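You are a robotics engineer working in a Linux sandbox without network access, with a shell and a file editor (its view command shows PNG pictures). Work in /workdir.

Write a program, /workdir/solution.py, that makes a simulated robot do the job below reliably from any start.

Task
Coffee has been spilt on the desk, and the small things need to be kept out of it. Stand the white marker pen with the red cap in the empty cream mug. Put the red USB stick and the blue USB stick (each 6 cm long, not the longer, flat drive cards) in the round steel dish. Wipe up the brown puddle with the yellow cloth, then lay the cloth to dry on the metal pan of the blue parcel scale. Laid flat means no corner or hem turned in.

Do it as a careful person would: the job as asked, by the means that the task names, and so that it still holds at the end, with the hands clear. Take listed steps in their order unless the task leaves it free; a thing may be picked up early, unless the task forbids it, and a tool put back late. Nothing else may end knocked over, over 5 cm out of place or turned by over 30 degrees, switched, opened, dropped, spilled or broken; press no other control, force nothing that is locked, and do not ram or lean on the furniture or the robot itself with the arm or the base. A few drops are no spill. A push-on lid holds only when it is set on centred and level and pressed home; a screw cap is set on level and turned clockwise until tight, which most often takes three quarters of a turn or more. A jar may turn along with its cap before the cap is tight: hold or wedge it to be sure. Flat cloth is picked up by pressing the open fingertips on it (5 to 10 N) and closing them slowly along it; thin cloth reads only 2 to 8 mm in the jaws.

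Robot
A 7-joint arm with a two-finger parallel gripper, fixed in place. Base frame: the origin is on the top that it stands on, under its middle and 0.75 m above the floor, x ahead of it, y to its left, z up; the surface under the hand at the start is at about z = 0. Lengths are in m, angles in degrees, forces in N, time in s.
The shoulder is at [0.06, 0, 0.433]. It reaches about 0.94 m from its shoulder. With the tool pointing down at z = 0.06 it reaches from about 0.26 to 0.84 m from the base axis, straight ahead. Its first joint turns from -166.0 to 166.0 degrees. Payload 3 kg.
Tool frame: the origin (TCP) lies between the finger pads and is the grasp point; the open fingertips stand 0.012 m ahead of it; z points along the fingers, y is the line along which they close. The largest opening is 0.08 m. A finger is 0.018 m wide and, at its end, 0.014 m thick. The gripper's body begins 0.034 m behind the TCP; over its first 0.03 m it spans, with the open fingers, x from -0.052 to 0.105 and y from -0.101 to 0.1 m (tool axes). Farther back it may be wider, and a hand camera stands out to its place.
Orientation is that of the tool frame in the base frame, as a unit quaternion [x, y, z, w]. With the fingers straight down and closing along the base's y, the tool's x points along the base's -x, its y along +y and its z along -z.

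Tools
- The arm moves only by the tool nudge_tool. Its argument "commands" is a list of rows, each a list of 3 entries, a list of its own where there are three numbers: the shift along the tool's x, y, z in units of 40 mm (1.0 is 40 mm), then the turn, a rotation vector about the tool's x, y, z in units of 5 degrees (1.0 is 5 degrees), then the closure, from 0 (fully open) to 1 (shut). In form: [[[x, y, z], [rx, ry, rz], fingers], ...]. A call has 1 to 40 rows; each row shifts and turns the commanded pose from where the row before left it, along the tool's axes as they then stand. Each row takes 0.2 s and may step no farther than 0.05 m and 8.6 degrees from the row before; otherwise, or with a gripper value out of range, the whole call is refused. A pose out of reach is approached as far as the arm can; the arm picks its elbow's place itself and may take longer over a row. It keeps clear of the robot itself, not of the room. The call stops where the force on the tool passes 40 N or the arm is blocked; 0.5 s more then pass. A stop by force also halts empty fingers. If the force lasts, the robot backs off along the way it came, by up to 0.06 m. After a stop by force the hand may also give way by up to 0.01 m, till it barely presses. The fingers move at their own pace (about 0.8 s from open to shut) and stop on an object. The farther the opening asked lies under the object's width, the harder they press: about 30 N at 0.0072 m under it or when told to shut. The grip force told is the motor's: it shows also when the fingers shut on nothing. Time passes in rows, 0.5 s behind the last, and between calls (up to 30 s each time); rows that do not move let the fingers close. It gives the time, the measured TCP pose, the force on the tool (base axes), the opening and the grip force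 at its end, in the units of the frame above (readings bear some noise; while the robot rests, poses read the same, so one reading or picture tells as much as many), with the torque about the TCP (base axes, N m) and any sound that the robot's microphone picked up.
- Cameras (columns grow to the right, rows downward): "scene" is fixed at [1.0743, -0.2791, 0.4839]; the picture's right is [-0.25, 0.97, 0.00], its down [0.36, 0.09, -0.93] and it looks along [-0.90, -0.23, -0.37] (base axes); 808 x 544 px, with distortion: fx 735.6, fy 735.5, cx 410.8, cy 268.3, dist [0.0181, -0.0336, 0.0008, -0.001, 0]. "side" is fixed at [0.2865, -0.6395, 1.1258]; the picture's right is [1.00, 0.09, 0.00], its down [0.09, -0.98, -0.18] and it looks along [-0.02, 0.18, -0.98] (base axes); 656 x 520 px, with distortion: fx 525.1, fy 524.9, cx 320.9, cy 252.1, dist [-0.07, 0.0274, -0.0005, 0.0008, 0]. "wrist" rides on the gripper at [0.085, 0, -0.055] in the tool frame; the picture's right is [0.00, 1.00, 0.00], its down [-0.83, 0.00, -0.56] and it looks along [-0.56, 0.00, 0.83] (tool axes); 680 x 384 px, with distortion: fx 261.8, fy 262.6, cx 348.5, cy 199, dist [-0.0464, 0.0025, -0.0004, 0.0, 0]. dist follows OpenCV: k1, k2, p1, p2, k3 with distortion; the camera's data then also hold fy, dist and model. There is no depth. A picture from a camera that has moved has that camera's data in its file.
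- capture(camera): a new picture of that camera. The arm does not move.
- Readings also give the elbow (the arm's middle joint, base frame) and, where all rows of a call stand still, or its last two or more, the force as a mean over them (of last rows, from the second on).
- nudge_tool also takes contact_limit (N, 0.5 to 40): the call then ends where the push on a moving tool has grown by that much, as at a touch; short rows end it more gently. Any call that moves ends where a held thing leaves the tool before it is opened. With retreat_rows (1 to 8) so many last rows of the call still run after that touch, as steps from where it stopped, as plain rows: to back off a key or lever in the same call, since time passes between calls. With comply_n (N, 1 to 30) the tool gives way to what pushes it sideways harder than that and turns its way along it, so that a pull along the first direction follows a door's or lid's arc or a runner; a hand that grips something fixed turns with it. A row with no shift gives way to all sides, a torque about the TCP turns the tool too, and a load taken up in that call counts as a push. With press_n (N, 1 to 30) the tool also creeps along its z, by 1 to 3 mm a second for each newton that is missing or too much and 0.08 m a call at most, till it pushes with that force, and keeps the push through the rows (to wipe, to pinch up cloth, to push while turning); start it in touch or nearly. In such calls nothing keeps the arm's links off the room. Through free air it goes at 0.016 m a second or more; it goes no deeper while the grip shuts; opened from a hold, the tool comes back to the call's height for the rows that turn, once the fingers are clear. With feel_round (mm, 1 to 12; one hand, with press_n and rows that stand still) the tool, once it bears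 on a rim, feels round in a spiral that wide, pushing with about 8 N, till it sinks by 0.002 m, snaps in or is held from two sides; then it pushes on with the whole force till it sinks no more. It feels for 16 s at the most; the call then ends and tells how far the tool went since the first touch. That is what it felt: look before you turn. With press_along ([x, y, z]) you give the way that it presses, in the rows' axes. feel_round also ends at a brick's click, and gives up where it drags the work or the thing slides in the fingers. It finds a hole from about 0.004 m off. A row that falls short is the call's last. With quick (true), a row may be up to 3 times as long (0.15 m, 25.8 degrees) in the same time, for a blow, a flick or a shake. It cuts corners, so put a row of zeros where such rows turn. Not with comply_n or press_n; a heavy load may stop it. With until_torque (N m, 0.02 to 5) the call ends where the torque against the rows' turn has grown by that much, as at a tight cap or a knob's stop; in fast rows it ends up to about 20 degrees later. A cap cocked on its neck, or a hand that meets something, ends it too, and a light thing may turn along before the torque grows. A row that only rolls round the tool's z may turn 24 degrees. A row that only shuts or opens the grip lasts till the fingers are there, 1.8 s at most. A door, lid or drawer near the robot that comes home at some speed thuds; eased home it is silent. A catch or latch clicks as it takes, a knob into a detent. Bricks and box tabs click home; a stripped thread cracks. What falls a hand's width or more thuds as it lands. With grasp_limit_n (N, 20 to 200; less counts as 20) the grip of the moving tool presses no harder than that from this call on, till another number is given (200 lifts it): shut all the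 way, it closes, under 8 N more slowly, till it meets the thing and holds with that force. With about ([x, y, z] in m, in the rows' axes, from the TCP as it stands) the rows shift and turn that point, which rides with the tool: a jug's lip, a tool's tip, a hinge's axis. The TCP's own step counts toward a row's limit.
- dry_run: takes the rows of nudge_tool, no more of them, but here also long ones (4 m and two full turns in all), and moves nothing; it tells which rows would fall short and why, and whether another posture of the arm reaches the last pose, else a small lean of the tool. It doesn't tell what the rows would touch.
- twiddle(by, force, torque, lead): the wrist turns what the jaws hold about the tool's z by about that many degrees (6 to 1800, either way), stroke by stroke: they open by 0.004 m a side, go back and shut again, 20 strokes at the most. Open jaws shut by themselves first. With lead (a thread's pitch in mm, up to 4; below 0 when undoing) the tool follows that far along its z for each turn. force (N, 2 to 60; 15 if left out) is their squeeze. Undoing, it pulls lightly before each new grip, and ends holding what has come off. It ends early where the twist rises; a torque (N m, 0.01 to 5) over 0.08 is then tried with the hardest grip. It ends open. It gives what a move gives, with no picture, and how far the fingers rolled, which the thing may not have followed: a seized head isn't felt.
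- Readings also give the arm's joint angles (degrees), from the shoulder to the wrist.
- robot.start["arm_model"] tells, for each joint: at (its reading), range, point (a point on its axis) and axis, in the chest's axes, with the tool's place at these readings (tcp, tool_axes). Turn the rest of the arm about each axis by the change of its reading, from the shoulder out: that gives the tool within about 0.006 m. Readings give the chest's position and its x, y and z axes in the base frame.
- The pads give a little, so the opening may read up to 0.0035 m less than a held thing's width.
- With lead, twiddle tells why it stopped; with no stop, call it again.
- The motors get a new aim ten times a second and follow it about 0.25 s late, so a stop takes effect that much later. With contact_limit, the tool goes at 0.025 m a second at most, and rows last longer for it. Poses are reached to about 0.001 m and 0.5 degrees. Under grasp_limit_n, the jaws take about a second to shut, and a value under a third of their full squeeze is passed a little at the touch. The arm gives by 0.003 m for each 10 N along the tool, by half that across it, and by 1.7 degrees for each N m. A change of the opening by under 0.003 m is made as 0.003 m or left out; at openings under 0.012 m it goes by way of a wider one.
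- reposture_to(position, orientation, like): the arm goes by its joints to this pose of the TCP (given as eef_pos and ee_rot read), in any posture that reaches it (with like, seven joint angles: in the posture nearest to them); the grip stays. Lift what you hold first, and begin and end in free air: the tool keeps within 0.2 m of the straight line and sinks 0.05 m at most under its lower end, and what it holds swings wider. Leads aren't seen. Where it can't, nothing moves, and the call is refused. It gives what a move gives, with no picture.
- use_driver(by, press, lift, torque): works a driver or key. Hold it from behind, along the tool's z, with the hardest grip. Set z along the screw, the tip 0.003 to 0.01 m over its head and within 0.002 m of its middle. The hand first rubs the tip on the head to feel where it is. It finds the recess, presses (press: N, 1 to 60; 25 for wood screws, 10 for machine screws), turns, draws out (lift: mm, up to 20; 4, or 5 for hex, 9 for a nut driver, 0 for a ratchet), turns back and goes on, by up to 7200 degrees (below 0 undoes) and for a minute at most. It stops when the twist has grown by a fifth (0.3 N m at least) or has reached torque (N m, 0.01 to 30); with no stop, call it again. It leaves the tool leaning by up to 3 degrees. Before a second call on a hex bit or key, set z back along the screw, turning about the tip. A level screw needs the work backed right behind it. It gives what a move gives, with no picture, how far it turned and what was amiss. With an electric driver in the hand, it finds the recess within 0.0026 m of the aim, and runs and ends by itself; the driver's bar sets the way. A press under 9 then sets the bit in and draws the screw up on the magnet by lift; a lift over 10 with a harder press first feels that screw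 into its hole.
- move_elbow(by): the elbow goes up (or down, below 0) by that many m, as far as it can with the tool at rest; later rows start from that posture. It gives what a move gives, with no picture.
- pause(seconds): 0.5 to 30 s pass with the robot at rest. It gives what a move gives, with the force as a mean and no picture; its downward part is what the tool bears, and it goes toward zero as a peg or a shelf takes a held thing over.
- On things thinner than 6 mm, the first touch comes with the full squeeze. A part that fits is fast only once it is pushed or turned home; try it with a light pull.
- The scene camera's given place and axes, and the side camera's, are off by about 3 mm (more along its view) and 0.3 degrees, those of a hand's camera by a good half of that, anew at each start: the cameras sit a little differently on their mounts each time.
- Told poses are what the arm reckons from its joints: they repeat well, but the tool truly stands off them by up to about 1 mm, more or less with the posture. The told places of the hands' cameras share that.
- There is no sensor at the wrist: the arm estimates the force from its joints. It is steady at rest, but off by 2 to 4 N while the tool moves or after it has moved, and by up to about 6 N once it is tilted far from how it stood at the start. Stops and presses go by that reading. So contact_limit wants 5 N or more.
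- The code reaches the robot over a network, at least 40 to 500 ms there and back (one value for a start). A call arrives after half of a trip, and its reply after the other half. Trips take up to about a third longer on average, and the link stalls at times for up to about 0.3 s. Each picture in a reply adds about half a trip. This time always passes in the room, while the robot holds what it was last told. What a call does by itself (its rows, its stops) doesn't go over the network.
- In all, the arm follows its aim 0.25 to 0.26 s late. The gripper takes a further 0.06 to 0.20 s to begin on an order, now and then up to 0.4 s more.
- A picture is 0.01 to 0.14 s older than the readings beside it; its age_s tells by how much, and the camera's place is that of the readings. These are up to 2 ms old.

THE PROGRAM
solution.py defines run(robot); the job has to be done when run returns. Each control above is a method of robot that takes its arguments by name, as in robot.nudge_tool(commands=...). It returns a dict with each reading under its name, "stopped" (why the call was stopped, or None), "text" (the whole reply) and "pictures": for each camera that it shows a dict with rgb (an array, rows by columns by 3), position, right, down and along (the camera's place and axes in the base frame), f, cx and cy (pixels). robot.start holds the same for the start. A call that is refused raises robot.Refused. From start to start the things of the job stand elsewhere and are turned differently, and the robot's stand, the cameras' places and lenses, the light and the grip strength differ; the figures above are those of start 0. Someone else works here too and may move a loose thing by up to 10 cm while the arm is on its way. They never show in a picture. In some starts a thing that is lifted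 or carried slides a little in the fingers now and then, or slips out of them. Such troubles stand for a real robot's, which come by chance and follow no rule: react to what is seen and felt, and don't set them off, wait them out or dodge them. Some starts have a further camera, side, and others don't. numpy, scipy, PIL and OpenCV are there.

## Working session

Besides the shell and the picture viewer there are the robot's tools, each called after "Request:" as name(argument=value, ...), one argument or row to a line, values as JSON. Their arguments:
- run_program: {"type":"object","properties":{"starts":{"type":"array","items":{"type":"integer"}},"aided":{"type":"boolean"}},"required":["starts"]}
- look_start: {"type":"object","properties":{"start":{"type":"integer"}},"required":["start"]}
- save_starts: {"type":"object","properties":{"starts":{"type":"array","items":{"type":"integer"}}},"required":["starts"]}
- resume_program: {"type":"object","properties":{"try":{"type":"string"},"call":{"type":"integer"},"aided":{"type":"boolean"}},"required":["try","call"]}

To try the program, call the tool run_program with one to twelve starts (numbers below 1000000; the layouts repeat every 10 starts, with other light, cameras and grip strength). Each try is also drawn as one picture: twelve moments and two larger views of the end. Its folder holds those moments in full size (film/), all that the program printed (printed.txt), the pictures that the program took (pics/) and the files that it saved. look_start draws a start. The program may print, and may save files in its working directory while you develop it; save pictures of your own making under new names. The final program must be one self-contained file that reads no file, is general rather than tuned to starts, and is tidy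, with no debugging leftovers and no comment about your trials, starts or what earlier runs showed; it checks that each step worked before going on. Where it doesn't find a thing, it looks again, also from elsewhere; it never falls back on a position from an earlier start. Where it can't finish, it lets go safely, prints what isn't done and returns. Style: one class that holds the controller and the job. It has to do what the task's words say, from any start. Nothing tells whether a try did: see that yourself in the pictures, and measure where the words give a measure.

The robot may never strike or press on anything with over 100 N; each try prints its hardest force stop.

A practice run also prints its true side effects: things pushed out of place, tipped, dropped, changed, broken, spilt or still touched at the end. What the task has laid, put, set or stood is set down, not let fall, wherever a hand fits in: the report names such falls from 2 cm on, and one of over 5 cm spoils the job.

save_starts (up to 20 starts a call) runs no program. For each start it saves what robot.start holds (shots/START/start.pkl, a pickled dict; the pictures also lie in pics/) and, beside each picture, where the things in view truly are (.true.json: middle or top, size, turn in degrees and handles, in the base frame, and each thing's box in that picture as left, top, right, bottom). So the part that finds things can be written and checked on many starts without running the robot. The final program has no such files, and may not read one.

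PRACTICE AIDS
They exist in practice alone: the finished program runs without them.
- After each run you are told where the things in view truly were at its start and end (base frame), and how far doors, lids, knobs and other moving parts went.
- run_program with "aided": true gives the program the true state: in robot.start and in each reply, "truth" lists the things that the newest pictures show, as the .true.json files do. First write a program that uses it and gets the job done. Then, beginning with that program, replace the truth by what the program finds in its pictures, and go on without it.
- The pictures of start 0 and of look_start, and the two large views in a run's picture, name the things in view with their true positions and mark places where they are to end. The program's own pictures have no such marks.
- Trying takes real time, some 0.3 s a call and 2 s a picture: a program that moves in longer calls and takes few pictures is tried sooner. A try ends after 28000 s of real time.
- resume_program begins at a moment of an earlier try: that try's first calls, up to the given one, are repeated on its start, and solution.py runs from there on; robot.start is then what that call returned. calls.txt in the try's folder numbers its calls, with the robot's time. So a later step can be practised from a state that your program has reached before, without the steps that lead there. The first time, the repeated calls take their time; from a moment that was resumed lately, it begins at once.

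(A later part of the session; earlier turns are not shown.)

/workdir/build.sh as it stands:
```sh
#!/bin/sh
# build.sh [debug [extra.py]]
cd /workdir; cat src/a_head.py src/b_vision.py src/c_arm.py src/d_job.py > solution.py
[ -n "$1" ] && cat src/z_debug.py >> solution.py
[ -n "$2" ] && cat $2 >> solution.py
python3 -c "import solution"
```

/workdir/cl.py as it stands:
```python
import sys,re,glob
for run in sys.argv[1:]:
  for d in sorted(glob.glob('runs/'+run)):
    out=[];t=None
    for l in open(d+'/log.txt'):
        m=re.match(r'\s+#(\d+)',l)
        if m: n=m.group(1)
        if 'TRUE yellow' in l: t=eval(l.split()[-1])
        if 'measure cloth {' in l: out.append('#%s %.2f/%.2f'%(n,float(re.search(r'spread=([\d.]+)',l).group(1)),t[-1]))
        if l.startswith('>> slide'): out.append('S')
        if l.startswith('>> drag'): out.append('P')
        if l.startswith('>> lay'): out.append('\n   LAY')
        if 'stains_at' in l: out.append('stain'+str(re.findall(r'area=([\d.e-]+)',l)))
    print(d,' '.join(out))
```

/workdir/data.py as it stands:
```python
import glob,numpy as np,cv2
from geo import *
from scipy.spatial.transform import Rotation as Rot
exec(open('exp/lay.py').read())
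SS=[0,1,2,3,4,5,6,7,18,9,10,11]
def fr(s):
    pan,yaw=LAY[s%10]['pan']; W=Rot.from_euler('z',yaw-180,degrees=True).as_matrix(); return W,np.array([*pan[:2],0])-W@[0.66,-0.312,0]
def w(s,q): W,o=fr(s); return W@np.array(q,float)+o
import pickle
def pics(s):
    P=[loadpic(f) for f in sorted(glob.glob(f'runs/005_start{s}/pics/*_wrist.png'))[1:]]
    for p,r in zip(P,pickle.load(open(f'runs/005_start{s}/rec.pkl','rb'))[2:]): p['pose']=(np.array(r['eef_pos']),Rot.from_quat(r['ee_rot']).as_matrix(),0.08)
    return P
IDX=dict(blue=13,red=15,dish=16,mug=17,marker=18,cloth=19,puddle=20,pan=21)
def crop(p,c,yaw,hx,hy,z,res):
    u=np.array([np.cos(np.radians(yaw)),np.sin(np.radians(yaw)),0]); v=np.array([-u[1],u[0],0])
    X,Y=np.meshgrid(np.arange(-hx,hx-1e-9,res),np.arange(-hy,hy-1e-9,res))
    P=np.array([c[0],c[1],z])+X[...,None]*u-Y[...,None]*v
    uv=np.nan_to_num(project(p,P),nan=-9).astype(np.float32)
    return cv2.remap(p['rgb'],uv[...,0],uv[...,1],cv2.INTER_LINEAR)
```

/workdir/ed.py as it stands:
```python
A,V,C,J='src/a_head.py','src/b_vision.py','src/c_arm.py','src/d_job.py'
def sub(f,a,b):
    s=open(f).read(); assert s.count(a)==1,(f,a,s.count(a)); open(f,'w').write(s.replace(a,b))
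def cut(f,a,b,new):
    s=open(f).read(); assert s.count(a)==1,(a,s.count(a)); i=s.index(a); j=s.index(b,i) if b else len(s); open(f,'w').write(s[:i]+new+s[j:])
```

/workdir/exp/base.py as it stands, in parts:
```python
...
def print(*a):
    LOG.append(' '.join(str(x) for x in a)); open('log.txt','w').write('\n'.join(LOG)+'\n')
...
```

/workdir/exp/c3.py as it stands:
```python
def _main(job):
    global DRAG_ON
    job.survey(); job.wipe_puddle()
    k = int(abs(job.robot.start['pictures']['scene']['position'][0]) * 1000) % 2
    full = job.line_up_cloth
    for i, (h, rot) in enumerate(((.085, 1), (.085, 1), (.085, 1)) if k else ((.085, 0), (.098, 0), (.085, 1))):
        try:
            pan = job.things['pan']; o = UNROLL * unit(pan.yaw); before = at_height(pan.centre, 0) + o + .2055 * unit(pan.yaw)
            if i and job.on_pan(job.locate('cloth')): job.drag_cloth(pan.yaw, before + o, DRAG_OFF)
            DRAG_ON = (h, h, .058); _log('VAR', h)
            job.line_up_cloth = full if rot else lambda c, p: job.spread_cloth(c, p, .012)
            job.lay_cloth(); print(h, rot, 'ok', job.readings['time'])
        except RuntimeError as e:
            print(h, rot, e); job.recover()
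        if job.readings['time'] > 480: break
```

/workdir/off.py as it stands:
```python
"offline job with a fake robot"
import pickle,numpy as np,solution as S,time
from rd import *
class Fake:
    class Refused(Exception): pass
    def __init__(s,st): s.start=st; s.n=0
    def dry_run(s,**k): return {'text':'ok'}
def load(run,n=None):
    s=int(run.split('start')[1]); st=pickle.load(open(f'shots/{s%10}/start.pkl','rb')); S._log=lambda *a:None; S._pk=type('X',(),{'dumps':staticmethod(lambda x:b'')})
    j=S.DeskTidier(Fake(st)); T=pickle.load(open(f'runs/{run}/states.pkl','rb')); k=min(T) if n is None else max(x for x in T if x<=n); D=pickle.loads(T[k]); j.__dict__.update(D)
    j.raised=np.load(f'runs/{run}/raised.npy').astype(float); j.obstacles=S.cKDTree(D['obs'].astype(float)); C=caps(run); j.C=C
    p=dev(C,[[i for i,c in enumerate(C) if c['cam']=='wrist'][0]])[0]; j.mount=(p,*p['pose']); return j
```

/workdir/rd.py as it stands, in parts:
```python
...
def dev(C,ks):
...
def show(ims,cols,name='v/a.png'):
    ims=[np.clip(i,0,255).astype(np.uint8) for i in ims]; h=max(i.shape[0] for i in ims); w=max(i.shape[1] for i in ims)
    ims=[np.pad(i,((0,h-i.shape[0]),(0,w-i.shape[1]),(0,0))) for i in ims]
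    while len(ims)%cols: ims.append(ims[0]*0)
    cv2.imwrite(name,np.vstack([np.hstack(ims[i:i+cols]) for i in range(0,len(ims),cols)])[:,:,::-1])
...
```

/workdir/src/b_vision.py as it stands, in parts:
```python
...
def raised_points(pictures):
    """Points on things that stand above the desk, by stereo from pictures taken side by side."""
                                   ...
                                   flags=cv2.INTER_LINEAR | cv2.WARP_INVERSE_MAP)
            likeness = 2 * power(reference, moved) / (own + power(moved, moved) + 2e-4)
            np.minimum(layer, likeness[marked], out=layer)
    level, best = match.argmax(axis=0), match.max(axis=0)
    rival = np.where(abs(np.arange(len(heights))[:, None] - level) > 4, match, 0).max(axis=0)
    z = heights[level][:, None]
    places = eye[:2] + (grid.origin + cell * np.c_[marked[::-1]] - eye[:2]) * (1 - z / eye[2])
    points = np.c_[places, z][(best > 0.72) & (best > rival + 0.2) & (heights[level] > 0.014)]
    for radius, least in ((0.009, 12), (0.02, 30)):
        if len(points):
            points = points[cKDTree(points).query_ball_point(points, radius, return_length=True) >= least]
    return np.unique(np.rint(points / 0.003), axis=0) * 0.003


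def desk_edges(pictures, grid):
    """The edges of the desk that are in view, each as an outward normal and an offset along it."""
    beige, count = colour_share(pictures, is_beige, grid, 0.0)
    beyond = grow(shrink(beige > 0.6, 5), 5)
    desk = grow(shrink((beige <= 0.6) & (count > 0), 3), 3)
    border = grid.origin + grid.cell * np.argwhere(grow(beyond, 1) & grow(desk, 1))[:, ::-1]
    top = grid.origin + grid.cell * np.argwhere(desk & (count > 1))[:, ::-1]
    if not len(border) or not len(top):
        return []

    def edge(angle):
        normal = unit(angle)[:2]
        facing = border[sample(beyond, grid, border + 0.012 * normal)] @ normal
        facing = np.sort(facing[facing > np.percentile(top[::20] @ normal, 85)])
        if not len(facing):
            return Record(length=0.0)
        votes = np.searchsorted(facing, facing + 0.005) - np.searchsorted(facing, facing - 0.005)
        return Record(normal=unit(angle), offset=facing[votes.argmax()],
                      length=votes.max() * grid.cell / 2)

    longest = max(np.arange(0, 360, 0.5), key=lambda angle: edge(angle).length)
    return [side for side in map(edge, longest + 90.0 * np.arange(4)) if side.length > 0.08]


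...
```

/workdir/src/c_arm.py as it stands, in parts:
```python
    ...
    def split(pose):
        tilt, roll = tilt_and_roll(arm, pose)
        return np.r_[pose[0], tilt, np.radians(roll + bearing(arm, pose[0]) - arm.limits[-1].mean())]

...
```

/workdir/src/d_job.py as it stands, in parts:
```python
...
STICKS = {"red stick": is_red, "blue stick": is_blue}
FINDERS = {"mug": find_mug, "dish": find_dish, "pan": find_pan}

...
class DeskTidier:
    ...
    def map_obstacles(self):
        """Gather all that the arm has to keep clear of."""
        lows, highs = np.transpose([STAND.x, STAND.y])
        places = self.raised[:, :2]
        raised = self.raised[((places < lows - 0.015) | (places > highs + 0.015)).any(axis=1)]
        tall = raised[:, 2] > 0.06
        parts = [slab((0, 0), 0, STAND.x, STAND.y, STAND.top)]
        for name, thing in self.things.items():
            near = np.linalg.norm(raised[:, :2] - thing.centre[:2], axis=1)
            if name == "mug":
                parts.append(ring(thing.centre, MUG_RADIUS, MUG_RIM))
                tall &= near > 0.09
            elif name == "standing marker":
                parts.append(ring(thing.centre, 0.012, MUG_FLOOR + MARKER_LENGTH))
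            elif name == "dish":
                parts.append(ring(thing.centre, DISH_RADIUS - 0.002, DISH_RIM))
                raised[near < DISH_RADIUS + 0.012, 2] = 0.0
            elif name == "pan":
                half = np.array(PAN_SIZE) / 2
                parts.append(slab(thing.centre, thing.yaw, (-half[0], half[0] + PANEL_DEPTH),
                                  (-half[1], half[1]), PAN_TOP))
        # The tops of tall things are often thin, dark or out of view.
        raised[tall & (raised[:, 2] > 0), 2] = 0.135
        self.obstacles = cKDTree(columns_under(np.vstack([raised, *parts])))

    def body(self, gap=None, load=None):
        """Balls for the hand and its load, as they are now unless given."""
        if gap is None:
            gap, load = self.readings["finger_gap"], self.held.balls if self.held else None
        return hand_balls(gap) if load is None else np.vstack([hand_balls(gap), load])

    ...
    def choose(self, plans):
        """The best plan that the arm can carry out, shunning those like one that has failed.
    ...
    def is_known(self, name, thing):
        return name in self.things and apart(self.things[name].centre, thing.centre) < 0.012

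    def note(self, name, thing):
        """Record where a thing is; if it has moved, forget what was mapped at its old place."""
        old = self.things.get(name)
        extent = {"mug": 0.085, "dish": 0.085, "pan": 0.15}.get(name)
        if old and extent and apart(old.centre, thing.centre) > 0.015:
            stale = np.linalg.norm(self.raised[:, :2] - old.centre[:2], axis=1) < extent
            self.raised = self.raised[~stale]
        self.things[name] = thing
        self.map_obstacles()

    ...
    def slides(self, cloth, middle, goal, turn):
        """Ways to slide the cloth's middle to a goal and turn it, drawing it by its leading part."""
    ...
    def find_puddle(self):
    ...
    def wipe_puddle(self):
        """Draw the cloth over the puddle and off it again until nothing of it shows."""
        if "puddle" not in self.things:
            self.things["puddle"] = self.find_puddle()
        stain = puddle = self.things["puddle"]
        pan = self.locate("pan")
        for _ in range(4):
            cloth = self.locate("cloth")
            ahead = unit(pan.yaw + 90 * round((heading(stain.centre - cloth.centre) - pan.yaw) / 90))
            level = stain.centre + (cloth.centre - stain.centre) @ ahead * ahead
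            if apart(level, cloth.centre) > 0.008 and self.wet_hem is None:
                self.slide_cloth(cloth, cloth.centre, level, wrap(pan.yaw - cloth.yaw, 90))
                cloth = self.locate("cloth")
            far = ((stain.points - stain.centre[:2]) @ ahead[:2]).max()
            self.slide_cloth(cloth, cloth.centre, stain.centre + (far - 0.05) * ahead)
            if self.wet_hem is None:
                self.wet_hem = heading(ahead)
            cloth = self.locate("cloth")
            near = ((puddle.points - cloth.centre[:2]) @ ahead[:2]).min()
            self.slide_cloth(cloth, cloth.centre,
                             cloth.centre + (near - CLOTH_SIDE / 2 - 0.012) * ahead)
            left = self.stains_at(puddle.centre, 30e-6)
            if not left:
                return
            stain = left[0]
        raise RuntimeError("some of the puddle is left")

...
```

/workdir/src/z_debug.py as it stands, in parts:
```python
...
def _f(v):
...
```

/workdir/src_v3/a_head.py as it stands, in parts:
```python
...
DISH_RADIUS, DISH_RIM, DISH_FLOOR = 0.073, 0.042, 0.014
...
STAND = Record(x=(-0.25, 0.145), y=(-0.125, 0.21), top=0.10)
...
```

View /workdir/v/a.png

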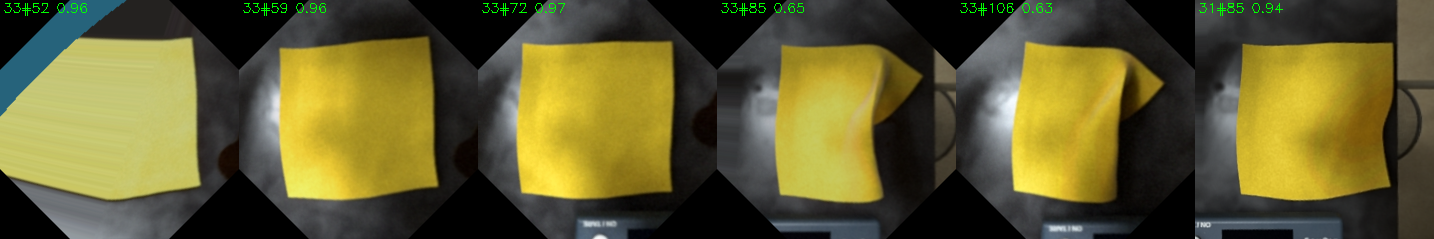

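```bash
cd /workdir && cat > om.py <<'E'
"om.py cols runglob... : obstacle maps in the start-8 frame"
import sys,glob,numpy as np,cv2
from data import w
from rd import show
ims=[]
for d in sorted(sum([glob.glob('runs/'+a) for a in sys.argv[2:]],[])):
    try: P=np.load(d+'/raised.npy')
    except Exception: continue
    s=int(d.split('start')[1]); o=np.array(w(s%10,[0,0,0])); R=np.array([np.array(w(s%10,e))-o for e in np.eye(3)]); Q=(P-o)@R.T; Q=Q[np.argsort(Q[:,2])]
    im=np.full((330,330,3),30,np.uint8); f=lambda x,y:(int((x-0.0)*330),int((.25-y)*330))
    cv2.rectangle(im,f(-.1,.1),f(.807,-.63),(90,90,90)); cv2.circle(im,f(.735,-.093),11,(120,80,30))
    col=cv2.applyColorMap(np.clip(Q[:,2]/.13*255,0,255).astype(np.uint8),cv2.COLORMAP_JET)[:,0,::-1]
    u=(Q[:,0]*330).astype(int); v=((.25-Q[:,1])*330).astype(int); k=(u>=0)&(u<330)&(v>=0)&(v<330); im[v[k],u[k]]=col[k]
    cv2.putText(im,d[5:],(3,12),0,0.45,(0,255,0)); ims.append(im)
show(ims,int(sys.argv[1]))
E
python3 om.py 5 '015*' '013*' '014_start3[349]'
```

```text
(no output)
```

View /workdir/v/a.png

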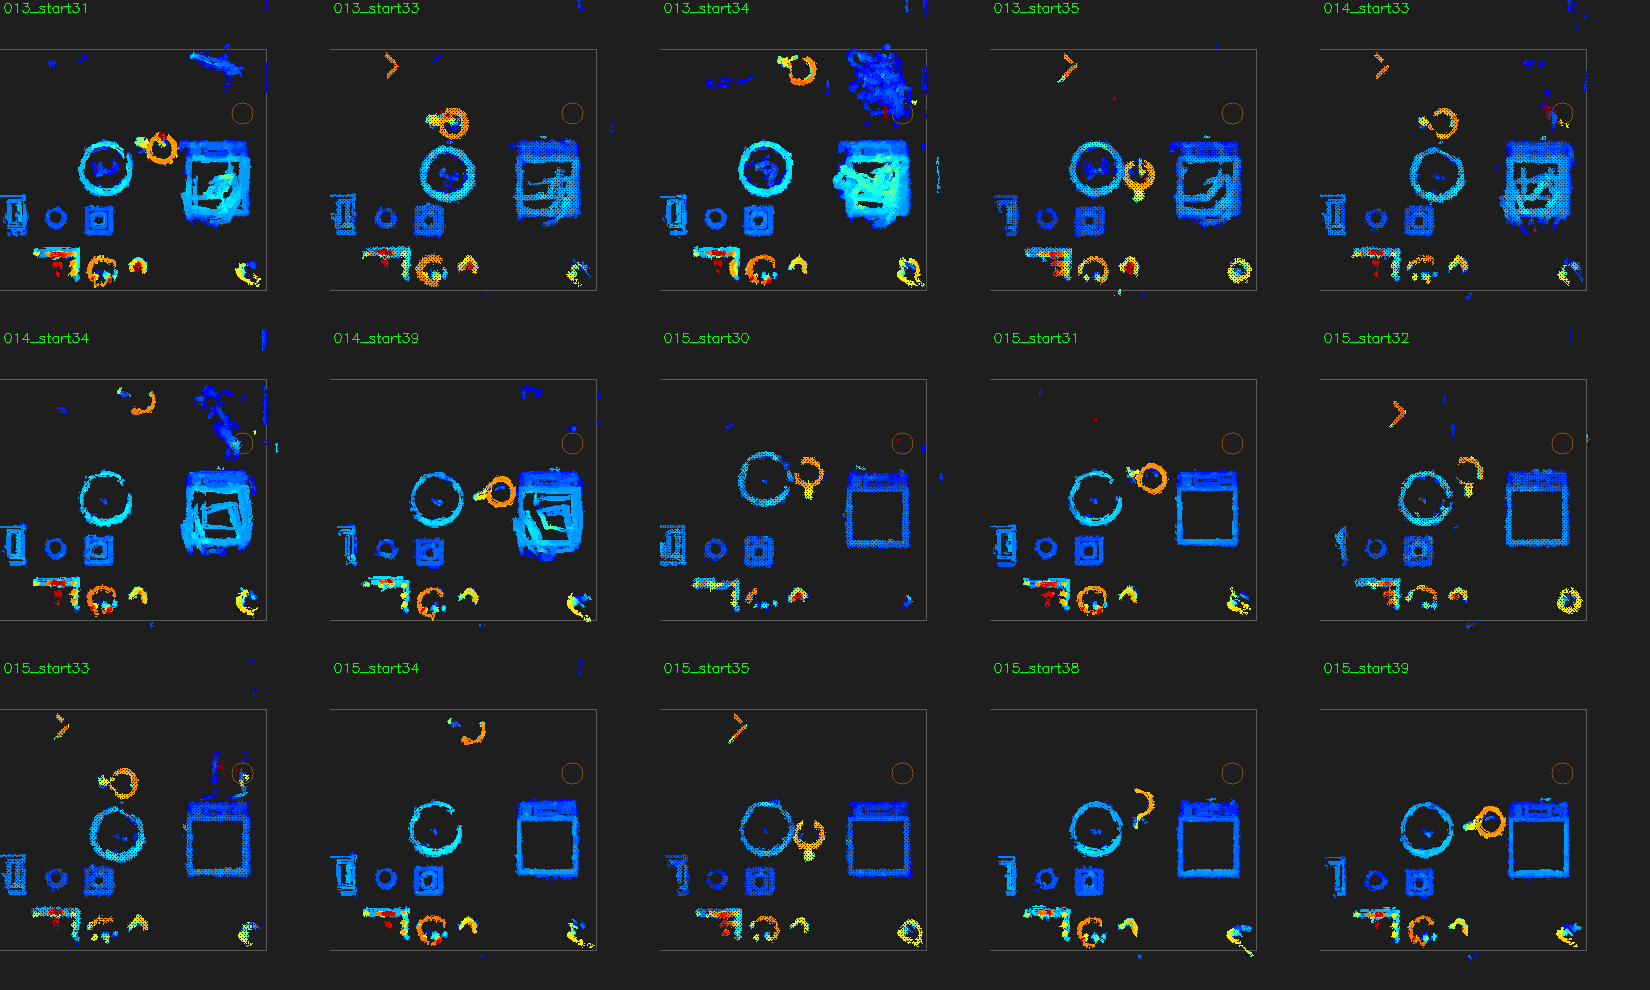

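```bash
cd /workdir; cat > /tmp/e.py <<'E'
from ed import *
sub(J,"""        lows, highs = np.transpose([STAND.x, STAND.y])
""","""        for name in LOW_THINGS.keys() & self.things.keys():
            self.unmap(self.things[name].centre, LOW_THINGS[name])
        lows, highs = np.transpose([STAND.x, STAND.y])
""")
sub(J,"""            near = np.linalg.norm(raised[:, :2] - thing.centre[:2], axis=1)
""","")
sub(J,"tall &= near > 0.09","tall &= np.linalg.norm(raised[:, :2] - thing.centre[:2], axis=1) > 0.09")
sub(J,"""                raised[near < DISH_RADIUS + 0.012, 2] = 0.0
""","")
sub(J,"raised[tall & (raised[:, 2] > 0), 2] = 0.135","raised[tall, 2] = 0.135")
sub(J,'''    def body(self, gap=None''','''    def unmap(self, centre, radius):
        self.raised = self.raised[np.linalg.norm(self.raised[:, :2] - centre[:2], axis=1) > radius]

    def body(self, gap=None''')
cut(J,'''        old = self.things.get(name)''','''        self.things[name] = thing
        self.map''','''        if name == "mug" and name in self.things and not self.is_known(name, thing):
            self.unmap(self.things[name].centre, 0.085)
''')
sub(J,'''FINDERS = {''','''LOW_THINGS = {"dish": 0.085, "pan": 0.11, "cloth": 0.09, "puddle": 0.08}    # and their radii
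FINDERS = {''')
sub(J,'''self.things["puddle"] = self.find_puddle()''','''self.note("puddle", self.find_puddle())''')
cut(V,"    for radius, least in ((0.009, 12)","def desk_edges",'''    points = clustered(clustered(points, 0.009, 12), 0.02, 30)
    return clustered(np.unique(np.rint(points / 0.003), axis=0) * 0.003, 0.03, 12)


def clustered(points, radius, least):
    """Those of the points that have company."""
    if not len(points):
        return points
    return points[cKDTree(points).query_ball_point(points, radius, return_length=True) >= least]


''')
E
python3 - < /tmp/e.py; ./build.sh debug exp/c3.py; cat > /tmp/a.py <<'E'
from off import *
for s in (31,33):
    j=load('015_start%d'%s,73); j.map_obstacles(); a=j.args
    print(S._f(j.choose(j.slides(a['cloth'],a['middle'],a['goal'],a['turn']))))
    P=dev(j.C,[i for i,c in enumerate(j.C) if c['cam']=='wrist'][1:4]); print(len(S.raised_points([P[1],P[0],P[2]])))
E
python3 - < /tmp/a.py
```

```text
{cost=1.73 start=<[697,-38,16] y0 t0> end=<[822,-38,16] y0 t0>}
1511
{cost=3.331 start=<[545,420,16] y74 t0> end=<[633,508,16] y74 t0>}
2014
```

Request:
run_program(
  starts=[30,31,32,33,34,35,38,39],
  aided=true,
)

```text
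start 30: the program ran to its end; ended at 414 s after 329 calls; force stops 0; side effects: none; picture: runs/016_start30/film.png
truly, at the start (base frame, m): marker pen middle [0.156, -0.171, 0.009], turned -15.0 degrees; mug top [0.262, -0.445, 0.007], turned -135.0 degrees; usb stick middle [0.235, -0.576, 0.005], turned -125.0 degrees; dish top [0.156, -0.367, 0.014], turned -138.0 degrees; usb stick middle [0.115, -0.699, 0.005], turned -168.0 degrees; yellow microfibre cloth middle [0.456, -0.46, 0.003], its own corners [[0.57, -0.452, 0.003], [0.451, -0.35, 0.006], [0.346, -0.467, 0.003], [0.465, -0.569, 0.005]], 100% lying open; parcel scale pan top [0.317, -0.687, 0.032], turned 135.0 degrees; spray head middle [-0.028, -0.693, 0.124], slid to 0.0 (shut 0.0, open 0.005); spare heat sink middle [-0.014, -0.509, 0.016], turned 135.0 degrees; mug middle [0.249, -0.458, 0.048], turned -135.0 degrees; steel parts dish middle [0.156, -0.367, 0.021], turned -138.0 degrees; screen cleaner middle [-0.028, -0.693, 0.056], turned 135.0 degrees; paste pot lid middle [-0.099, -0.41, 0.023], turned 135.0 degrees; rescue disc middle [-0.177, -0.488, 0.063], turned 135.0 degrees; pen pot middle [-0.113, -0.622, 0.049], turned 135.0 degrees; returned memory module middle [0.049, -0.311, 0.002], turned 149.0 degrees
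truly, at the end (base frame, m): marker pen middle [0.156, -0.171, 0.009], turned -15.0 degrees; mug top [0.262, -0.445, 0.007], turned -135.0 degrees; usb stick middle [0.235, -0.576, 0.005], turned -125.0 degrees; dish top [0.156, -0.367, 0.014], turned -138.0 degrees; usb stick middle [0.115, -0.699, 0.005], turned -168.0 degrees; yellow microfibre cloth middle [0.313, -0.689, 0.035], its own corners [[0.315, -0.576, 0.035], [0.203, -0.684, 0.037], [0.31, -0.796, 0.035], [0.422, -0.688, 0.039]], 100% lying open; parcel scale pan top [0.317, -0.687, 0.032], turned 135.0 degrees; scale pan middle [0.316, -0.688, 0.03], slid to -0.0 (shut 0.0, open 0.004); parcel scale middle [0.332, -0.672, 0.011], turned 135.0 degrees; scale tare key middle [0.346, -0.57, 0.024], slid to -0.0 (shut 0.0, open 0.002); mug middle [0.249, -0.458, 0.048], turned -135.0 degrees; bud pot lid middle [0.202, -0.937, 0.081], turned 135.0 degrees; cotton bud middle [0.212, -0.923, 0.04], turned -38.0 degrees; cotton bud middle [0.199, -0.92, 0.04], turned 7.0 degrees; cotton bud middle [0.219, -0.935, 0.04], turned -83.0 degrees; cotton bud middle [0.188, -0.926, 0.04], turned 52.0 degrees
truly, parts that move: spray head slides from 0 (shut) to 5 (open) mm: 0 at the start, 0 to 0 on the way, 0 at the end; scale tare key slides from 0 (shut) to 2 (open) mm: -0 at the start, -0 to -0 on the way, -0 at the end; scale pan slides from 0 (shut) to 4 (open) mm: -0 at the start, -0 to 0.7 on the way, -0 at the end; top pedestal drawer slides from 0 (shut) to 455 (open) mm: 0 at the start, 0 to 0 on the way, 0 at the end
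0.085 1 ok 191.4
0.085 1 ok 314.1
0.085 1 ok 414.1

start 31: the program ran to its end; ended at 546 s after 359 calls; force stops 0; side effects: none; picture: runs/016_start31/film.png
truly, at the start (base frame, m): marker pen middle [0.274, 0.112, 0.009], turned 3.0 degrees; mug top [0.542, -0.151, 0.007], turned 165.0 degrees; usb stick middle [0.499, -0.253, 0.005], turned 152.0 degrees; dish top [0.37, -0.21, 0.014], turned 180.0 degrees; usb stick middle [0.552, -0.404, 0.005], turned 13.0 degrees; yellow microfibre cloth middle [0.648, -0.004, 0.003], its own corners [[0.723, 0.083, 0.003], [0.566, 0.071, 0.006], [0.575, -0.086, 0.003], [0.732, -0.074, 0.005]], 100% lying open; parcel scale pan top [0.71, -0.262, 0.032], turned 180.0 degrees
truly, at the end (base frame, m): marker pen middle [0.274, 0.112, 0.009], turned 3.0 degrees; mug top [0.542, -0.151, 0.007], turned 165.0 degrees; usb stick middle [0.499, -0.253, 0.005], turned 152.0 degrees; dish top [0.37, -0.21, 0.014], turned 180.0 degrees; usb stick middle [0.552, -0.404, 0.005], turned 13.0 degrees; yellow microfibre cloth middle [0.708, -0.262, 0.035], its own corners [[0.629, -0.18, 0.035], [0.627, -0.336, 0.037], [0.783, -0.34, 0.035], [0.784, -0.185, 0.037]], 100% lying open; parcel scale pan top [0.71, -0.262, 0.032], turned 180.0 degrees; scale pan middle [0.71, -0.263, 0.03], slid to -0.0 (shut 0.0, open 0.004); parcel scale middle [0.71, -0.24, 0.011], turned 180.0 degrees; scale tare key middle [0.648, -0.158, 0.024], slid to -0.0 (shut 0.0, open 0.002); mug middle [0.525, -0.147, 0.048], turned 165.0 degrees; bud pot lid middle [0.805, -0.52, 0.081], turned 180.0 degrees; cotton bud middle [0.803, -0.503, 0.04], turned 7.0 degrees; cotton bud middle [0.791, -0.51, 0.04], turned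 52.0 degrees; cotton bud middle [0.816, -0.507, 0.04], turned -38.0 degrees; cotton bud middle [0.788, -0.522, 0.04], turned 97.0 degrees
truly, parts that move: scale tare key slides from 0 (shut) to 2 (open) mm: -0 at the start, -0 to -0 on the way, -0 at the end; scale pan slides from 0 (shut) to 4 (open) mm: -0 at the start, -0 to 0.6 on the way, -0 at the end; spray head slides from 0 (shut) to 5 (open) mm: 0 at the start, 0 to 0 on the way, 0 at the end; top pedestal drawer slides from 0 (shut) to 455 (open) mm: 0 at the start, 0 to 0 on the way, 0 at the end
0.085 1 the cloth does not lie flat on the pan
0.085 1 ok 545.3

start 32: the program ran to its end; ended at 465 s after 381 calls; force stops 0; side effects: none; picture: runs/016_start32/film.png
truly, at the start (base frame, m): marker pen middle [0.25, 0.299, 0.009], turned -33.0 degrees; mug top [0.41, 0.226, 0.007], turned -45.0 degrees; usb stick middle [0.27, 0.157, 0.005], turned -156.0 degrees; dish top [0.375, 0.078, 0.014], turned -135.0 degrees; usb stick middle [0.556, 0.009, 0.005], turned -2.0 degrees; yellow microfibre cloth middle [0.425, 0.42, 0.003], its own corners [[0.417, 0.535, 0.003], [0.314, 0.415, 0.006], [0.431, 0.311, 0.003], [0.534, 0.43, 0.005]], 100% lying open; parcel scale pan top [0.652, 0.282, 0.032], turned -135.0 degrees; spare heat sink middle [0.474, -0.049, 0.016], turned -135.0 degrees; spray head middle [0.658, -0.064, 0.124], slid to 0.0 (shut 0.0, open 0.005); paste pot lid middle [0.375, -0.134, 0.023], turned -135.0 degrees; steel parts dish middle [0.375, 0.078, 0.021], turned -135.0 degrees; rescue disc middle [0.452, -0.212, 0.063], turned -135.0 degrees; thermal paste pot middle [0.375, -0.134, 0.012], turned -135.0 degrees; backup disc middle [0.472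, -0.232, 0.063], turned -135.0 degrees; returned memory module middle [0.276, 0.014, 0.002], turned -121.0 degrees; pen pot middle [0.587, -0.148, 0.049], turned -135.0 degrees
truly, at the end (base frame, m): marker pen middle [0.25, 0.299, 0.009], turned -33.0 degrees; mug top [0.41, 0.226, 0.007], turned -45.0 degrees; usb stick middle [0.27, 0.157, 0.005], turned -156.0 degrees; dish top [0.375, 0.078, 0.014], turned -135.0 degrees; usb stick middle [0.556, 0.009, 0.005], turned -2.0 degrees; yellow microfibre cloth middle [0.653, 0.278, 0.035], its own corners [[0.54, 0.282, 0.035], [0.647, 0.169, 0.037], [0.761, 0.276, 0.035], [0.651, 0.388, 0.035]], 100% lying open; parcel scale pan top [0.652, 0.282, 0.032], turned -135.0 degrees; scale pan middle [0.652, 0.281, 0.03], slid to -0.0 (shut 0.0, open 0.004); parcel scale middle [0.636, 0.297, 0.011], turned -135.0 degrees; scale tare key middle [0.534, 0.311, 0.024], slid to -0.0 (shut 0.0, open 0.002); mug middle [0.423, 0.214, 0.048], turned -45.0 degrees; bud pot lid middle [0.902, 0.166, 0.081], turned -135.0 degrees; cotton bud middle [0.888, 0.177, 0.04], turned 52.0 degrees; cotton bud middle [0.884, 0.164, 0.04], turned 97.0 degrees; cotton bud middle [0.9, 0.184, 0.04], turned 7.0 degrees; cotton bud middle [0.891, 0.153, 0.04], turned 142.0 degrees
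truly, parts that move: spray head slides from 0 (shut) to 5 (open) mm: 0 at the start, 0 to 0 on the way, 0 at the end; scale tare key slides from 0 (shut) to 2 (open) mm: -0 at the start, -0 to -0 on the way, -0 at the end; scale pan slides from 0 (shut) to 4 (open) mm: -0 at the start, -0 to 0.5 on the way, -0 at the end
0.085 0 the cloth does not lie flat on the pan
0.098 0 ok 335.0
0.085 1 ok 465.1

start 33: the program ran to its end; ended at 443 s after 342 calls; force stops 0; side effects: none; picture: runs/016_start33/film.png
truly, at the start (base frame, m): marker pen middle [0.198, 0.267, 0.009], turned -111.0 degrees; mug top [0.389, 0.211, 0.007], turned -146.0 degrees; usb stick middle [0.595, 0.236, 0.005], turned 157.0 degrees; dish top [0.484, 0.091, 0.014], turned 45.0 degrees; usb stick middle [0.657, 0.12, 0.005], turned -89.0 degrees; yellow microfibre cloth middle [0.496, 0.42, 0.003], its own corners [[0.488, 0.535, 0.003], [0.385, 0.415, 0.006], [0.502, 0.311, 0.003], [0.605, 0.43, 0.005]], 100% lying open; parcel scale pan top [0.723, 0.282, 0.032], turned -135.0 degrees; mug middle [0.374, 0.201, 0.048], turned -146.0 degrees; scale tare key middle [0.605, 0.311, 0.024], slid to -0.0 (shut 0.0, open 0.002); steel parts dish middle [0.484, 0.091, 0.021], turned 45.0 degrees; scale pan middle [0.723, 0.281, 0.03], slid to -0.0 (shut 0.0, open 0.004); parcel scale middle [0.707, 0.297, 0.011], turned -135.0 degrees; returned memory module middle [0.346, 0.014, 0.002], turned -121.0 degrees
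truly, at the end (base frame, m): marker pen middle [0.198, 0.267, 0.009], turned -111.0 degrees; mug top [0.389, 0.211, 0.007], turned -146.0 degrees; usb stick middle [0.595, 0.236, 0.005], turned 157.0 degrees; dish top [0.484, 0.091, 0.014], turned 45.0 degrees; usb stick middle [0.657, 0.12, 0.005], turned -89.0 degrees; yellow microfibre cloth middle [0.722, 0.279, 0.035], its own corners [[0.609, 0.285, 0.035], [0.715, 0.17, 0.037], [0.83, 0.274, 0.035], [0.723, 0.389, 0.037]], 100% lying open; parcel scale pan top [0.723, 0.282, 0.032], turned -135.0 degrees; scale pan middle [0.723, 0.281, 0.03], slid to -0.0 (shut 0.0, open 0.004); parcel scale middle [0.707, 0.297, 0.011], turned -135.0 degrees; scale tare key middle [0.605, 0.311, 0.024], slid to -0.0 (shut 0.0, open 0.002); bud pot lid middle [0.972, 0.166, 0.081], turned -135.0 degrees; cotton bud middle [0.959, 0.177, 0.04], turned 52.0 degrees; cotton bud middle [0.955, 0.164, 0.04], turned 97.0 degrees; cotton bud middle [0.97, 0.184, 0.04], turned 7.0 degrees; cotton bud middle [0.962, 0.153, 0.04], turned 142.0 degrees; cotton bud pot middle [0.972, 0.166, 0.041], turned -135.0 degrees
truly, parts that move: scale tare key slides from 0 (shut) to 2 (open) mm: -0 at the start, -0 to -0 on the way, -0 at the end; scale pan slides from 0 (shut) to 4 (open) mm: -0 at the start, -0 to 0.7 on the way, -0 at the end; spray head slides from 0 (shut) to 5 (open) mm: 0 at the start, 0 to 0 on the way, 0 at the end; top pedestal drawer slides from 0 (shut) to 455 (open) mm: 0 at the start, 0 to 0 on the way, 0 at the end
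0.085 1 ok 222.5
0.085 1 ok 326.4
0.085 1 ok 442.8

start 34: the program ran to its end; ended at 650 s after 485 calls; force stops 0; side effects: none; picture: runs/016_start34/film.png
truly, at the start (base frame, m): marker pen middle [0.264, 0.051, 0.009], turned 5.0 degrees; mug top [0.48, 0.089, 0.007], turned 157.0 degrees; usb stick middle [0.492, -0.216, 0.005], turned -140.0 degrees; dish top [0.37, -0.21, 0.014], turned 180.0 degrees; usb stick middle [0.725, -0.416, 0.005], turned -104.0 degrees; yellow microfibre cloth middle [0.648, -0.004, 0.003], its own corners [[0.723, 0.083, 0.003], [0.566, 0.071, 0.006], [0.575, -0.086, 0.003], [0.732, -0.074, 0.005]], 100% lying open; parcel scale pan top [0.71, -0.262, 0.032], turned 180.0 degrees; mug middle [0.464, 0.096, 0.048], turned 157.0 degrees
truly, at the end (base frame, m): marker pen middle [0.264, 0.051, 0.009], turned 5.0 degrees; mug top [0.48, 0.089, 0.007], turned 157.0 degrees; usb stick middle [0.492, -0.216, 0.005], turned -140.0 degrees; dish top [0.37, -0.21, 0.014], turned 180.0 degrees; usb stick middle [0.725, -0.416, 0.005], turned -104.0 degrees; yellow microfibre cloth middle [0.711, -0.266, 0.035], its own corners [[0.629, -0.185, 0.035], [0.632, -0.342, 0.037], [0.788, -0.343, 0.036], [0.784, -0.187, 0.037]], 100% lying open; parcel scale pan top [0.71, -0.262, 0.032], turned 180.0 degrees; scale pan middle [0.71, -0.263, 0.03], slid to -0.0 (shut 0.0, open 0.004); parcel scale middle [0.71, -0.24, 0.011], turned 180.0 degrees; scale tare key middle [0.648, -0.158, 0.024], slid to -0.0 (shut 0.0, open 0.002); bud pot lid middle [0.805, -0.52, 0.081], turned 180.0 degrees; cotton bud middle [0.803, -0.503, 0.04], turned 7.0 degrees; cotton bud middle [0.791, -0.51, 0.04], turned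 52.0 degrees; cotton bud middle [0.816, -0.507, 0.04], turned -38.0 degrees; cotton bud middle [0.788, -0.522, 0.04], turned 97.0 degrees; cotton bud middle [0.822, -0.518, 0.04], turned -83.0 degrees
truly, parts that move: scale tare key slides from 0 (shut) to 2 (open) mm: -0 at the start, -0 to -0 on the way, -0 at the end; scale pan slides from 0 (shut) to 4 (open) mm: -0 at the start, -0 to 0.5 on the way, -0 at the end; spray head slides from 0 (shut) to 5 (open) mm: 0 at the start, 0 to 0 on the way, 0 at the end; top pedestal drawer slides from 0 (shut) to 455 (open) mm: 0 at the start, 0 to 0 on the way, 0 at the end
0.085 0 ok 223.0
0.098 0 ok 413.0
0.085 1 ok 649.7

start 35: the program ran to its end; ended at 397 s after 329 calls; force stops 0; side effects: none; picture: runs/016_start35/film.png
truly, at the start (base frame, m): marker pen middle [0.266, 0.177, 0.009], turned -171.0 degrees; mug top [0.514, 0.121, 0.007], turned -45.0 degrees; usb stick middle [0.366, 0.156, 0.005], turned -141.0 degrees; dish top [0.41, 0.042, 0.014], turned -135.0 degrees; usb stick middle [0.724, -0.006, 0.005], turned -111.0 degrees; yellow microfibre cloth middle [0.46, 0.385, 0.003], its own corners [[0.452, 0.499, 0.003], [0.35, 0.38, 0.006], [0.467, 0.275, 0.003], [0.569, 0.395, 0.005]], 100% lying open; parcel scale pan top [0.687, 0.246, 0.032], turned -135.0 degrees; scale tare key middle [0.57, 0.276, 0.024], slid to -0.0 (shut 0.0, open 0.002); mug middle [0.527, 0.108, 0.048], turned -45.0 degrees
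truly, at the end (base frame, m): marker pen middle [0.266, 0.177, 0.009], turned -171.0 degrees; mug top [0.514, 0.121, 0.007], turned -45.0 degrees; usb stick middle [0.366, 0.156, 0.005], turned -141.0 degrees; dish top [0.41, 0.042, 0.014], turned -135.0 degrees; usb stick middle [0.724, -0.006, 0.005], turned -111.0 degrees; yellow microfibre cloth middle [0.687, 0.245, 0.035], its own corners [[0.574, 0.248, 0.035], [0.682, 0.135, 0.037], [0.795, 0.243, 0.035], [0.684, 0.354, 0.036]], 100% lying open; parcel scale pan top [0.687, 0.246, 0.032], turned -135.0 degrees; scale pan middle [0.688, 0.246, 0.03], slid to -0.0 (shut 0.0, open 0.004); parcel scale middle [0.672, 0.262, 0.011], turned -135.0 degrees; scale tare key middle [0.57, 0.276, 0.024], slid to -0.0 (shut 0.0, open 0.002); mug middle [0.527, 0.108, 0.048], turned -45.0 degrees; bud pot lid middle [0.937, 0.131, 0.081], turned -135.0 degrees; cotton bud middle [0.923, 0.141, 0.04], turned 52.0 degrees; cotton bud middle [0.92, 0.129, 0.04], turned 97.0 degrees; cotton bud middle [0.935, 0.148, 0.04], turned 7.0 degrees; cotton bud middle [0.926, 0.117, 0.04], turned 142.0 degrees
truly, parts that move: scale tare key slides from 0 (shut) to 2 (open) mm: -0 at the start, -0 to -0 on the way, -0 at the end; scale pan slides from 0 (shut) to 4 (open) mm: -0 at the start, -0 to 0.7 on the way, -0 at the end; spray head slides from 0 (shut) to 5 (open) mm: 0 at the start, 0 to 0 on the way, 0 at the end; top pedestal drawer slides from 0 (shut) to 455 (open) mm: 0 at the start, 0 to 0 on the way, 0 at the end
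0.085 0 ok 167.3
0.098 0 ok 265.1
0.085 1 ok 396.8

start 38: the program ran to its end; ended at 510 s after 394 calls; force stops 0; side effects: none; picture: runs/016_start38/film.png
truly, at the start (base frame, m): marker pen middle [0.259, -0.093, 0.009], turned -93.0 degrees; mug top [0.45, -0.18, 0.007], turned -90.0 degrees; usb stick middle [0.513, -0.3, 0.005], turned 27.0 degrees; dish top [0.32, -0.26, 0.014], turned 180.0 degrees; usb stick middle [0.559, -0.541, 0.005], turned 47.0 degrees; yellow microfibre cloth middle [0.598, -0.054, 0.003], its own corners [[0.673, 0.033, 0.003], [0.516, 0.021, 0.006], [0.525, -0.136, 0.003], [0.682, -0.124, 0.005]], 100% lying open; parcel scale pan top [0.66, -0.312, 0.032], turned 180.0 degrees; steel parts dish middle [0.32, -0.26, 0.021], turned 180.0 degrees; paste pot lid middle [0.17, -0.41, 0.023], turned 180.0 degrees; spare heat sink middle [0.3, -0.42, 0.016], turned 180.0 degrees; returned memory module middle [0.205, -0.235, 0.002], turned -166.0 degrees; thermal paste pot middle [0.17, -0.41, 0.012], turned 180.0 degrees; spare memory module middle [0.14, -0.255, 0.002], turned 161.0 degrees; rescue disc middle [0.17, -0.52, 0.063], turned 180.0 degrees; backup disc middle [0.17, -0.548, 0.063], turned 180.0 degrees; spray head middle [0.42, -0.56, 0.124], slid to 0.0 (shut 0.0, open 0.005)
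truly, at the end (base frame, m): marker pen middle [0.259, -0.093, 0.009], turned -93.0 degrees; mug top [0.45, -0.18, 0.007], turned -90.0 degrees; usb stick middle [0.513, -0.3, 0.005], turned 27.0 degrees; dish top [0.32, -0.26, 0.014], turned 180.0 degrees; usb stick middle [0.559, -0.541, 0.005], turned 47.0 degrees; yellow microfibre cloth middle [0.659, -0.311, 0.035], its own corners [[0.581, -0.228, 0.035], [0.578, -0.385, 0.037], [0.734, -0.391, 0.035], [0.736, -0.235, 0.037]], 100% lying open; parcel scale pan top [0.66, -0.312, 0.032], turned 180.0 degrees; scale pan middle [0.66, -0.313, 0.03], slid to -0.0 (shut 0.0, open 0.004); parcel scale middle [0.66, -0.29, 0.011], turned 180.0 degrees; scale tare key middle [0.598, -0.208, 0.024], slid to -0.0 (shut 0.0, open 0.002); bud pot lid middle [0.755, -0.57, 0.081], turned 180.0 degrees; mug middle [0.45, -0.198, 0.048], turned -90.0 degrees; cotton bud middle [0.753, -0.553, 0.04], turned 7.0 degrees; cotton bud middle [0.741, -0.56, 0.04], turned 52.0 degrees; cotton bud middle [0.766, -0.557, 0.04], turned -38.0 degrees; cotton bud middle [0.738, -0.572, 0.04], turned 97.0 degrees
truly, parts that move: spray head slides from 0 (shut) to 5 (open) mm: 0 at the start, 0 to 0 on the way, 0 at the end; scale tare key slides from 0 (shut) to 2 (open) mm: -0 at the start, -0 to -0 on the way, -0 at the end; scale pan slides from 0 (shut) to 4 (open) mm: -0 at the start, -0 to 0.7 on the way, -0 at the end; top pedestal drawer slides from 0 (shut) to 455 (open) mm: 0 at the start, 0 to 0 on the way, 0 at the end
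0.085 0 ok 217.5
0.098 0 ok 321.8
0.085 1 ok 510.1

start 39: the program ran to its end; ended at 506 s after 381 calls; force stops 0; side effects: none; picture: runs/016_start39/film.png
truly, at the start (base frame, m): marker pen middle [0.344, -0.023, 0.009], turned 107.0 degrees; mug top [0.514, -0.239, 0.007], turned -171.0 degrees; usb stick middle [0.443, -0.386, 0.005], turned 46.0 degrees; dish top [0.32, -0.26, 0.014], turned 180.0 degrees; usb stick middle [0.545, -0.577, 0.005], turned -69.0 degrees; yellow microfibre cloth middle [0.598, -0.054, 0.003], its own corners [[0.673, 0.033, 0.003], [0.516, 0.021, 0.006], [0.525, -0.136, 0.003], [0.682, -0.124, 0.005]], 100% lying open; parcel scale pan top [0.66, -0.312, 0.032], turned 180.0 degrees; mug middle [0.496, -0.242, 0.048], turned -171.0 degrees; scale tare key middle [0.598, -0.208, 0.024], slid to -0.0 (shut 0.0, open 0.002); steel parts dish middle [0.32, -0.26, 0.021], turned 180.0 degrees
truly, at the end (base frame, m): marker pen middle [0.344, -0.023, 0.009], turned 107.0 degrees; mug top [0.514, -0.239, 0.007], turned -171.0 degrees; usb stick middle [0.443, -0.386, 0.005], turned 46.0 degrees; dish top [0.32, -0.26, 0.014], turned 180.0 degrees; usb stick middle [0.545, -0.577, 0.005], turned -69.0 degrees; yellow microfibre cloth middle [0.658, -0.314, 0.035], its own corners [[0.581, -0.231, 0.035], [0.577, -0.388, 0.037], [0.732, -0.393, 0.035], [0.735, -0.236, 0.039]], 100% lying open; parcel scale pan top [0.66, -0.312, 0.032], turned 180.0 degrees; scale pan middle [0.66, -0.313, 0.03], slid to -0.0 (shut 0.0, open 0.004); parcel scale middle [0.66, -0.29, 0.011], turned 180.0 degrees; scale tare key middle [0.598, -0.208, 0.024], slid to -0.0 (shut 0.0, open 0.002); mug middle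 [0.496, -0.242, 0.048], turned -171.0 degrees; bud pot lid middle [0.755, -0.57, 0.081], turned 180.0 degrees; cotton bud middle [0.753, -0.553, 0.04], turned 7.0 degrees; cotton bud middle [0.741, -0.56, 0.04], turned 52.0 degrees; cotton bud middle [0.766, -0.557, 0.04], turned -38.0 degrees; cotton bud middle [0.738, -0.572, 0.04], turned 97.0 degrees
truly, parts that move: scale tare key slides from 0 (shut) to 2 (open) mm: -0 at the start, -0 to -0 on the way, -0 at the end; scale pan slides from 0 (shut) to 4 (open) mm: -0 at the start, -0 to 0.5 on the way, -0 at the end; spray head slides from 0 (shut) to 5 (open) mm: 0 at the start, 0 to 0 on the way, 0 at the end; top pedestal drawer slides from 0 (shut) to 455 (open) mm: 0 at the start, 0 to 0 on the way, 0 at the end
0.085 1 ok 216.7
0.085 1 ok 367.9
0.085 1 ok 506.2
```

```bash
cd /workdir; python3 cl.py '016*' | sed 's/\/1.00//g; s/0\././g; s/#[0-9]* //g' | cut -c1-330
```

```text
runs/016_start30 stain['.003189'] .40 .97 S .96 S .94 S stain[] 
   LAY .96 S .97 S .97 P .69/.90 S .94 .95 P 
   LAY .83/.88 S .96 S .96 P .68/.95 S .95 .95 P 
   LAY .82/.86 S .92 P .69/.96 S .95
runs/016_start31 stain['.003256'] .96 .95 S .96 S .96 S stain[] 
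   LAY .96 S .96 S .96 P .64/.82 S .62/.91 S .68/.81 S .71/.97 S .68/.83 S .72/.98 .72/.98 P 
   LAY .69/.84 S .77/.96 S .96 S .96 P .69/.87 S .74/.96 S .61/.86 S .95 S .96
runs/016_start32 stain['.003257'] .96 .97 S .97 S .97 S stain[] 
   LAY .96 S .97 P .73/.87 S .67/.93 S .52/.72 S .72/.95 S .58/.74 S .64/.96 .64/.96 P 
   LAY .96 S .96 P .70/.91 S .94 .94 P 
   LAY .96 S .95 S .95 S .96 P .77/.95 S .96
runs/016_start33 stain['.003218'] .96 .98 S .97 S .95 S stain[] 
   LAY .97 S .97 S .94 S .91 P .65/.94 S .96 .96 P 
   LAY .82/.94 S .95 P .66/.95 S .95 .94 P 
   LAY .82/.90 S .95 S .97 P .71/.95 S .95
runs/016_start34 stain['.003208'] .97 .98 S .97 S .98 S stain[] 
   LAY .97 S .96 P .75/.86 S .68/.97 S .59/.75 S .96 .96 P 
   LAY .96 S .94 P .64/.81 S .63/.91 S .58/.73 S .73/.97 S .61/.79 S .96 S .95 .95 P 
   LAY .96 S .94 S .96 S .96 P .61/.79 S .55/.86 S .55/.85 S .60/.77 S .77/.97 S .64/.84 S .96
runs/016_start35 stain['.003148'] .93 .95 S .95 S .92 S stain[] 
   LAY .95 S .95 P .70/.89 S .92 .92 P 
   LAY .94 S .95 P .70/.89 S .92 .92 P 
   LAY .92 S .94 S .94 S .94 P .54/.92 S .92
runs/016_start38 stain['.003226'] .93 .96 S .95 S .96 S stain[] 
   LAY .96 S .96 P .51/.94 S .79 S .93 S .94 .94 P 
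   LAY .95 S .94 P .70/.94 S .92 .92 P 
   LAY .89/.92 S .95 S .94 S .95/.99 P .65/.87 S .74/.93 S .65/.82 S .95 S .95
runs/016_start39 stain['.003174'] .94 .96 S .96 S .96 S stain[] 
   LAY .96 S .96 S .96 P .58/.92 S .95 S .95 .95 P 
   LAY .80/.86 S .87/.96 S .94 S .95 P .68/.95 S .95 .95 P 
   LAY .79/.85 S .90/.99 S .95 S .95 P .68/.95 S .95
```

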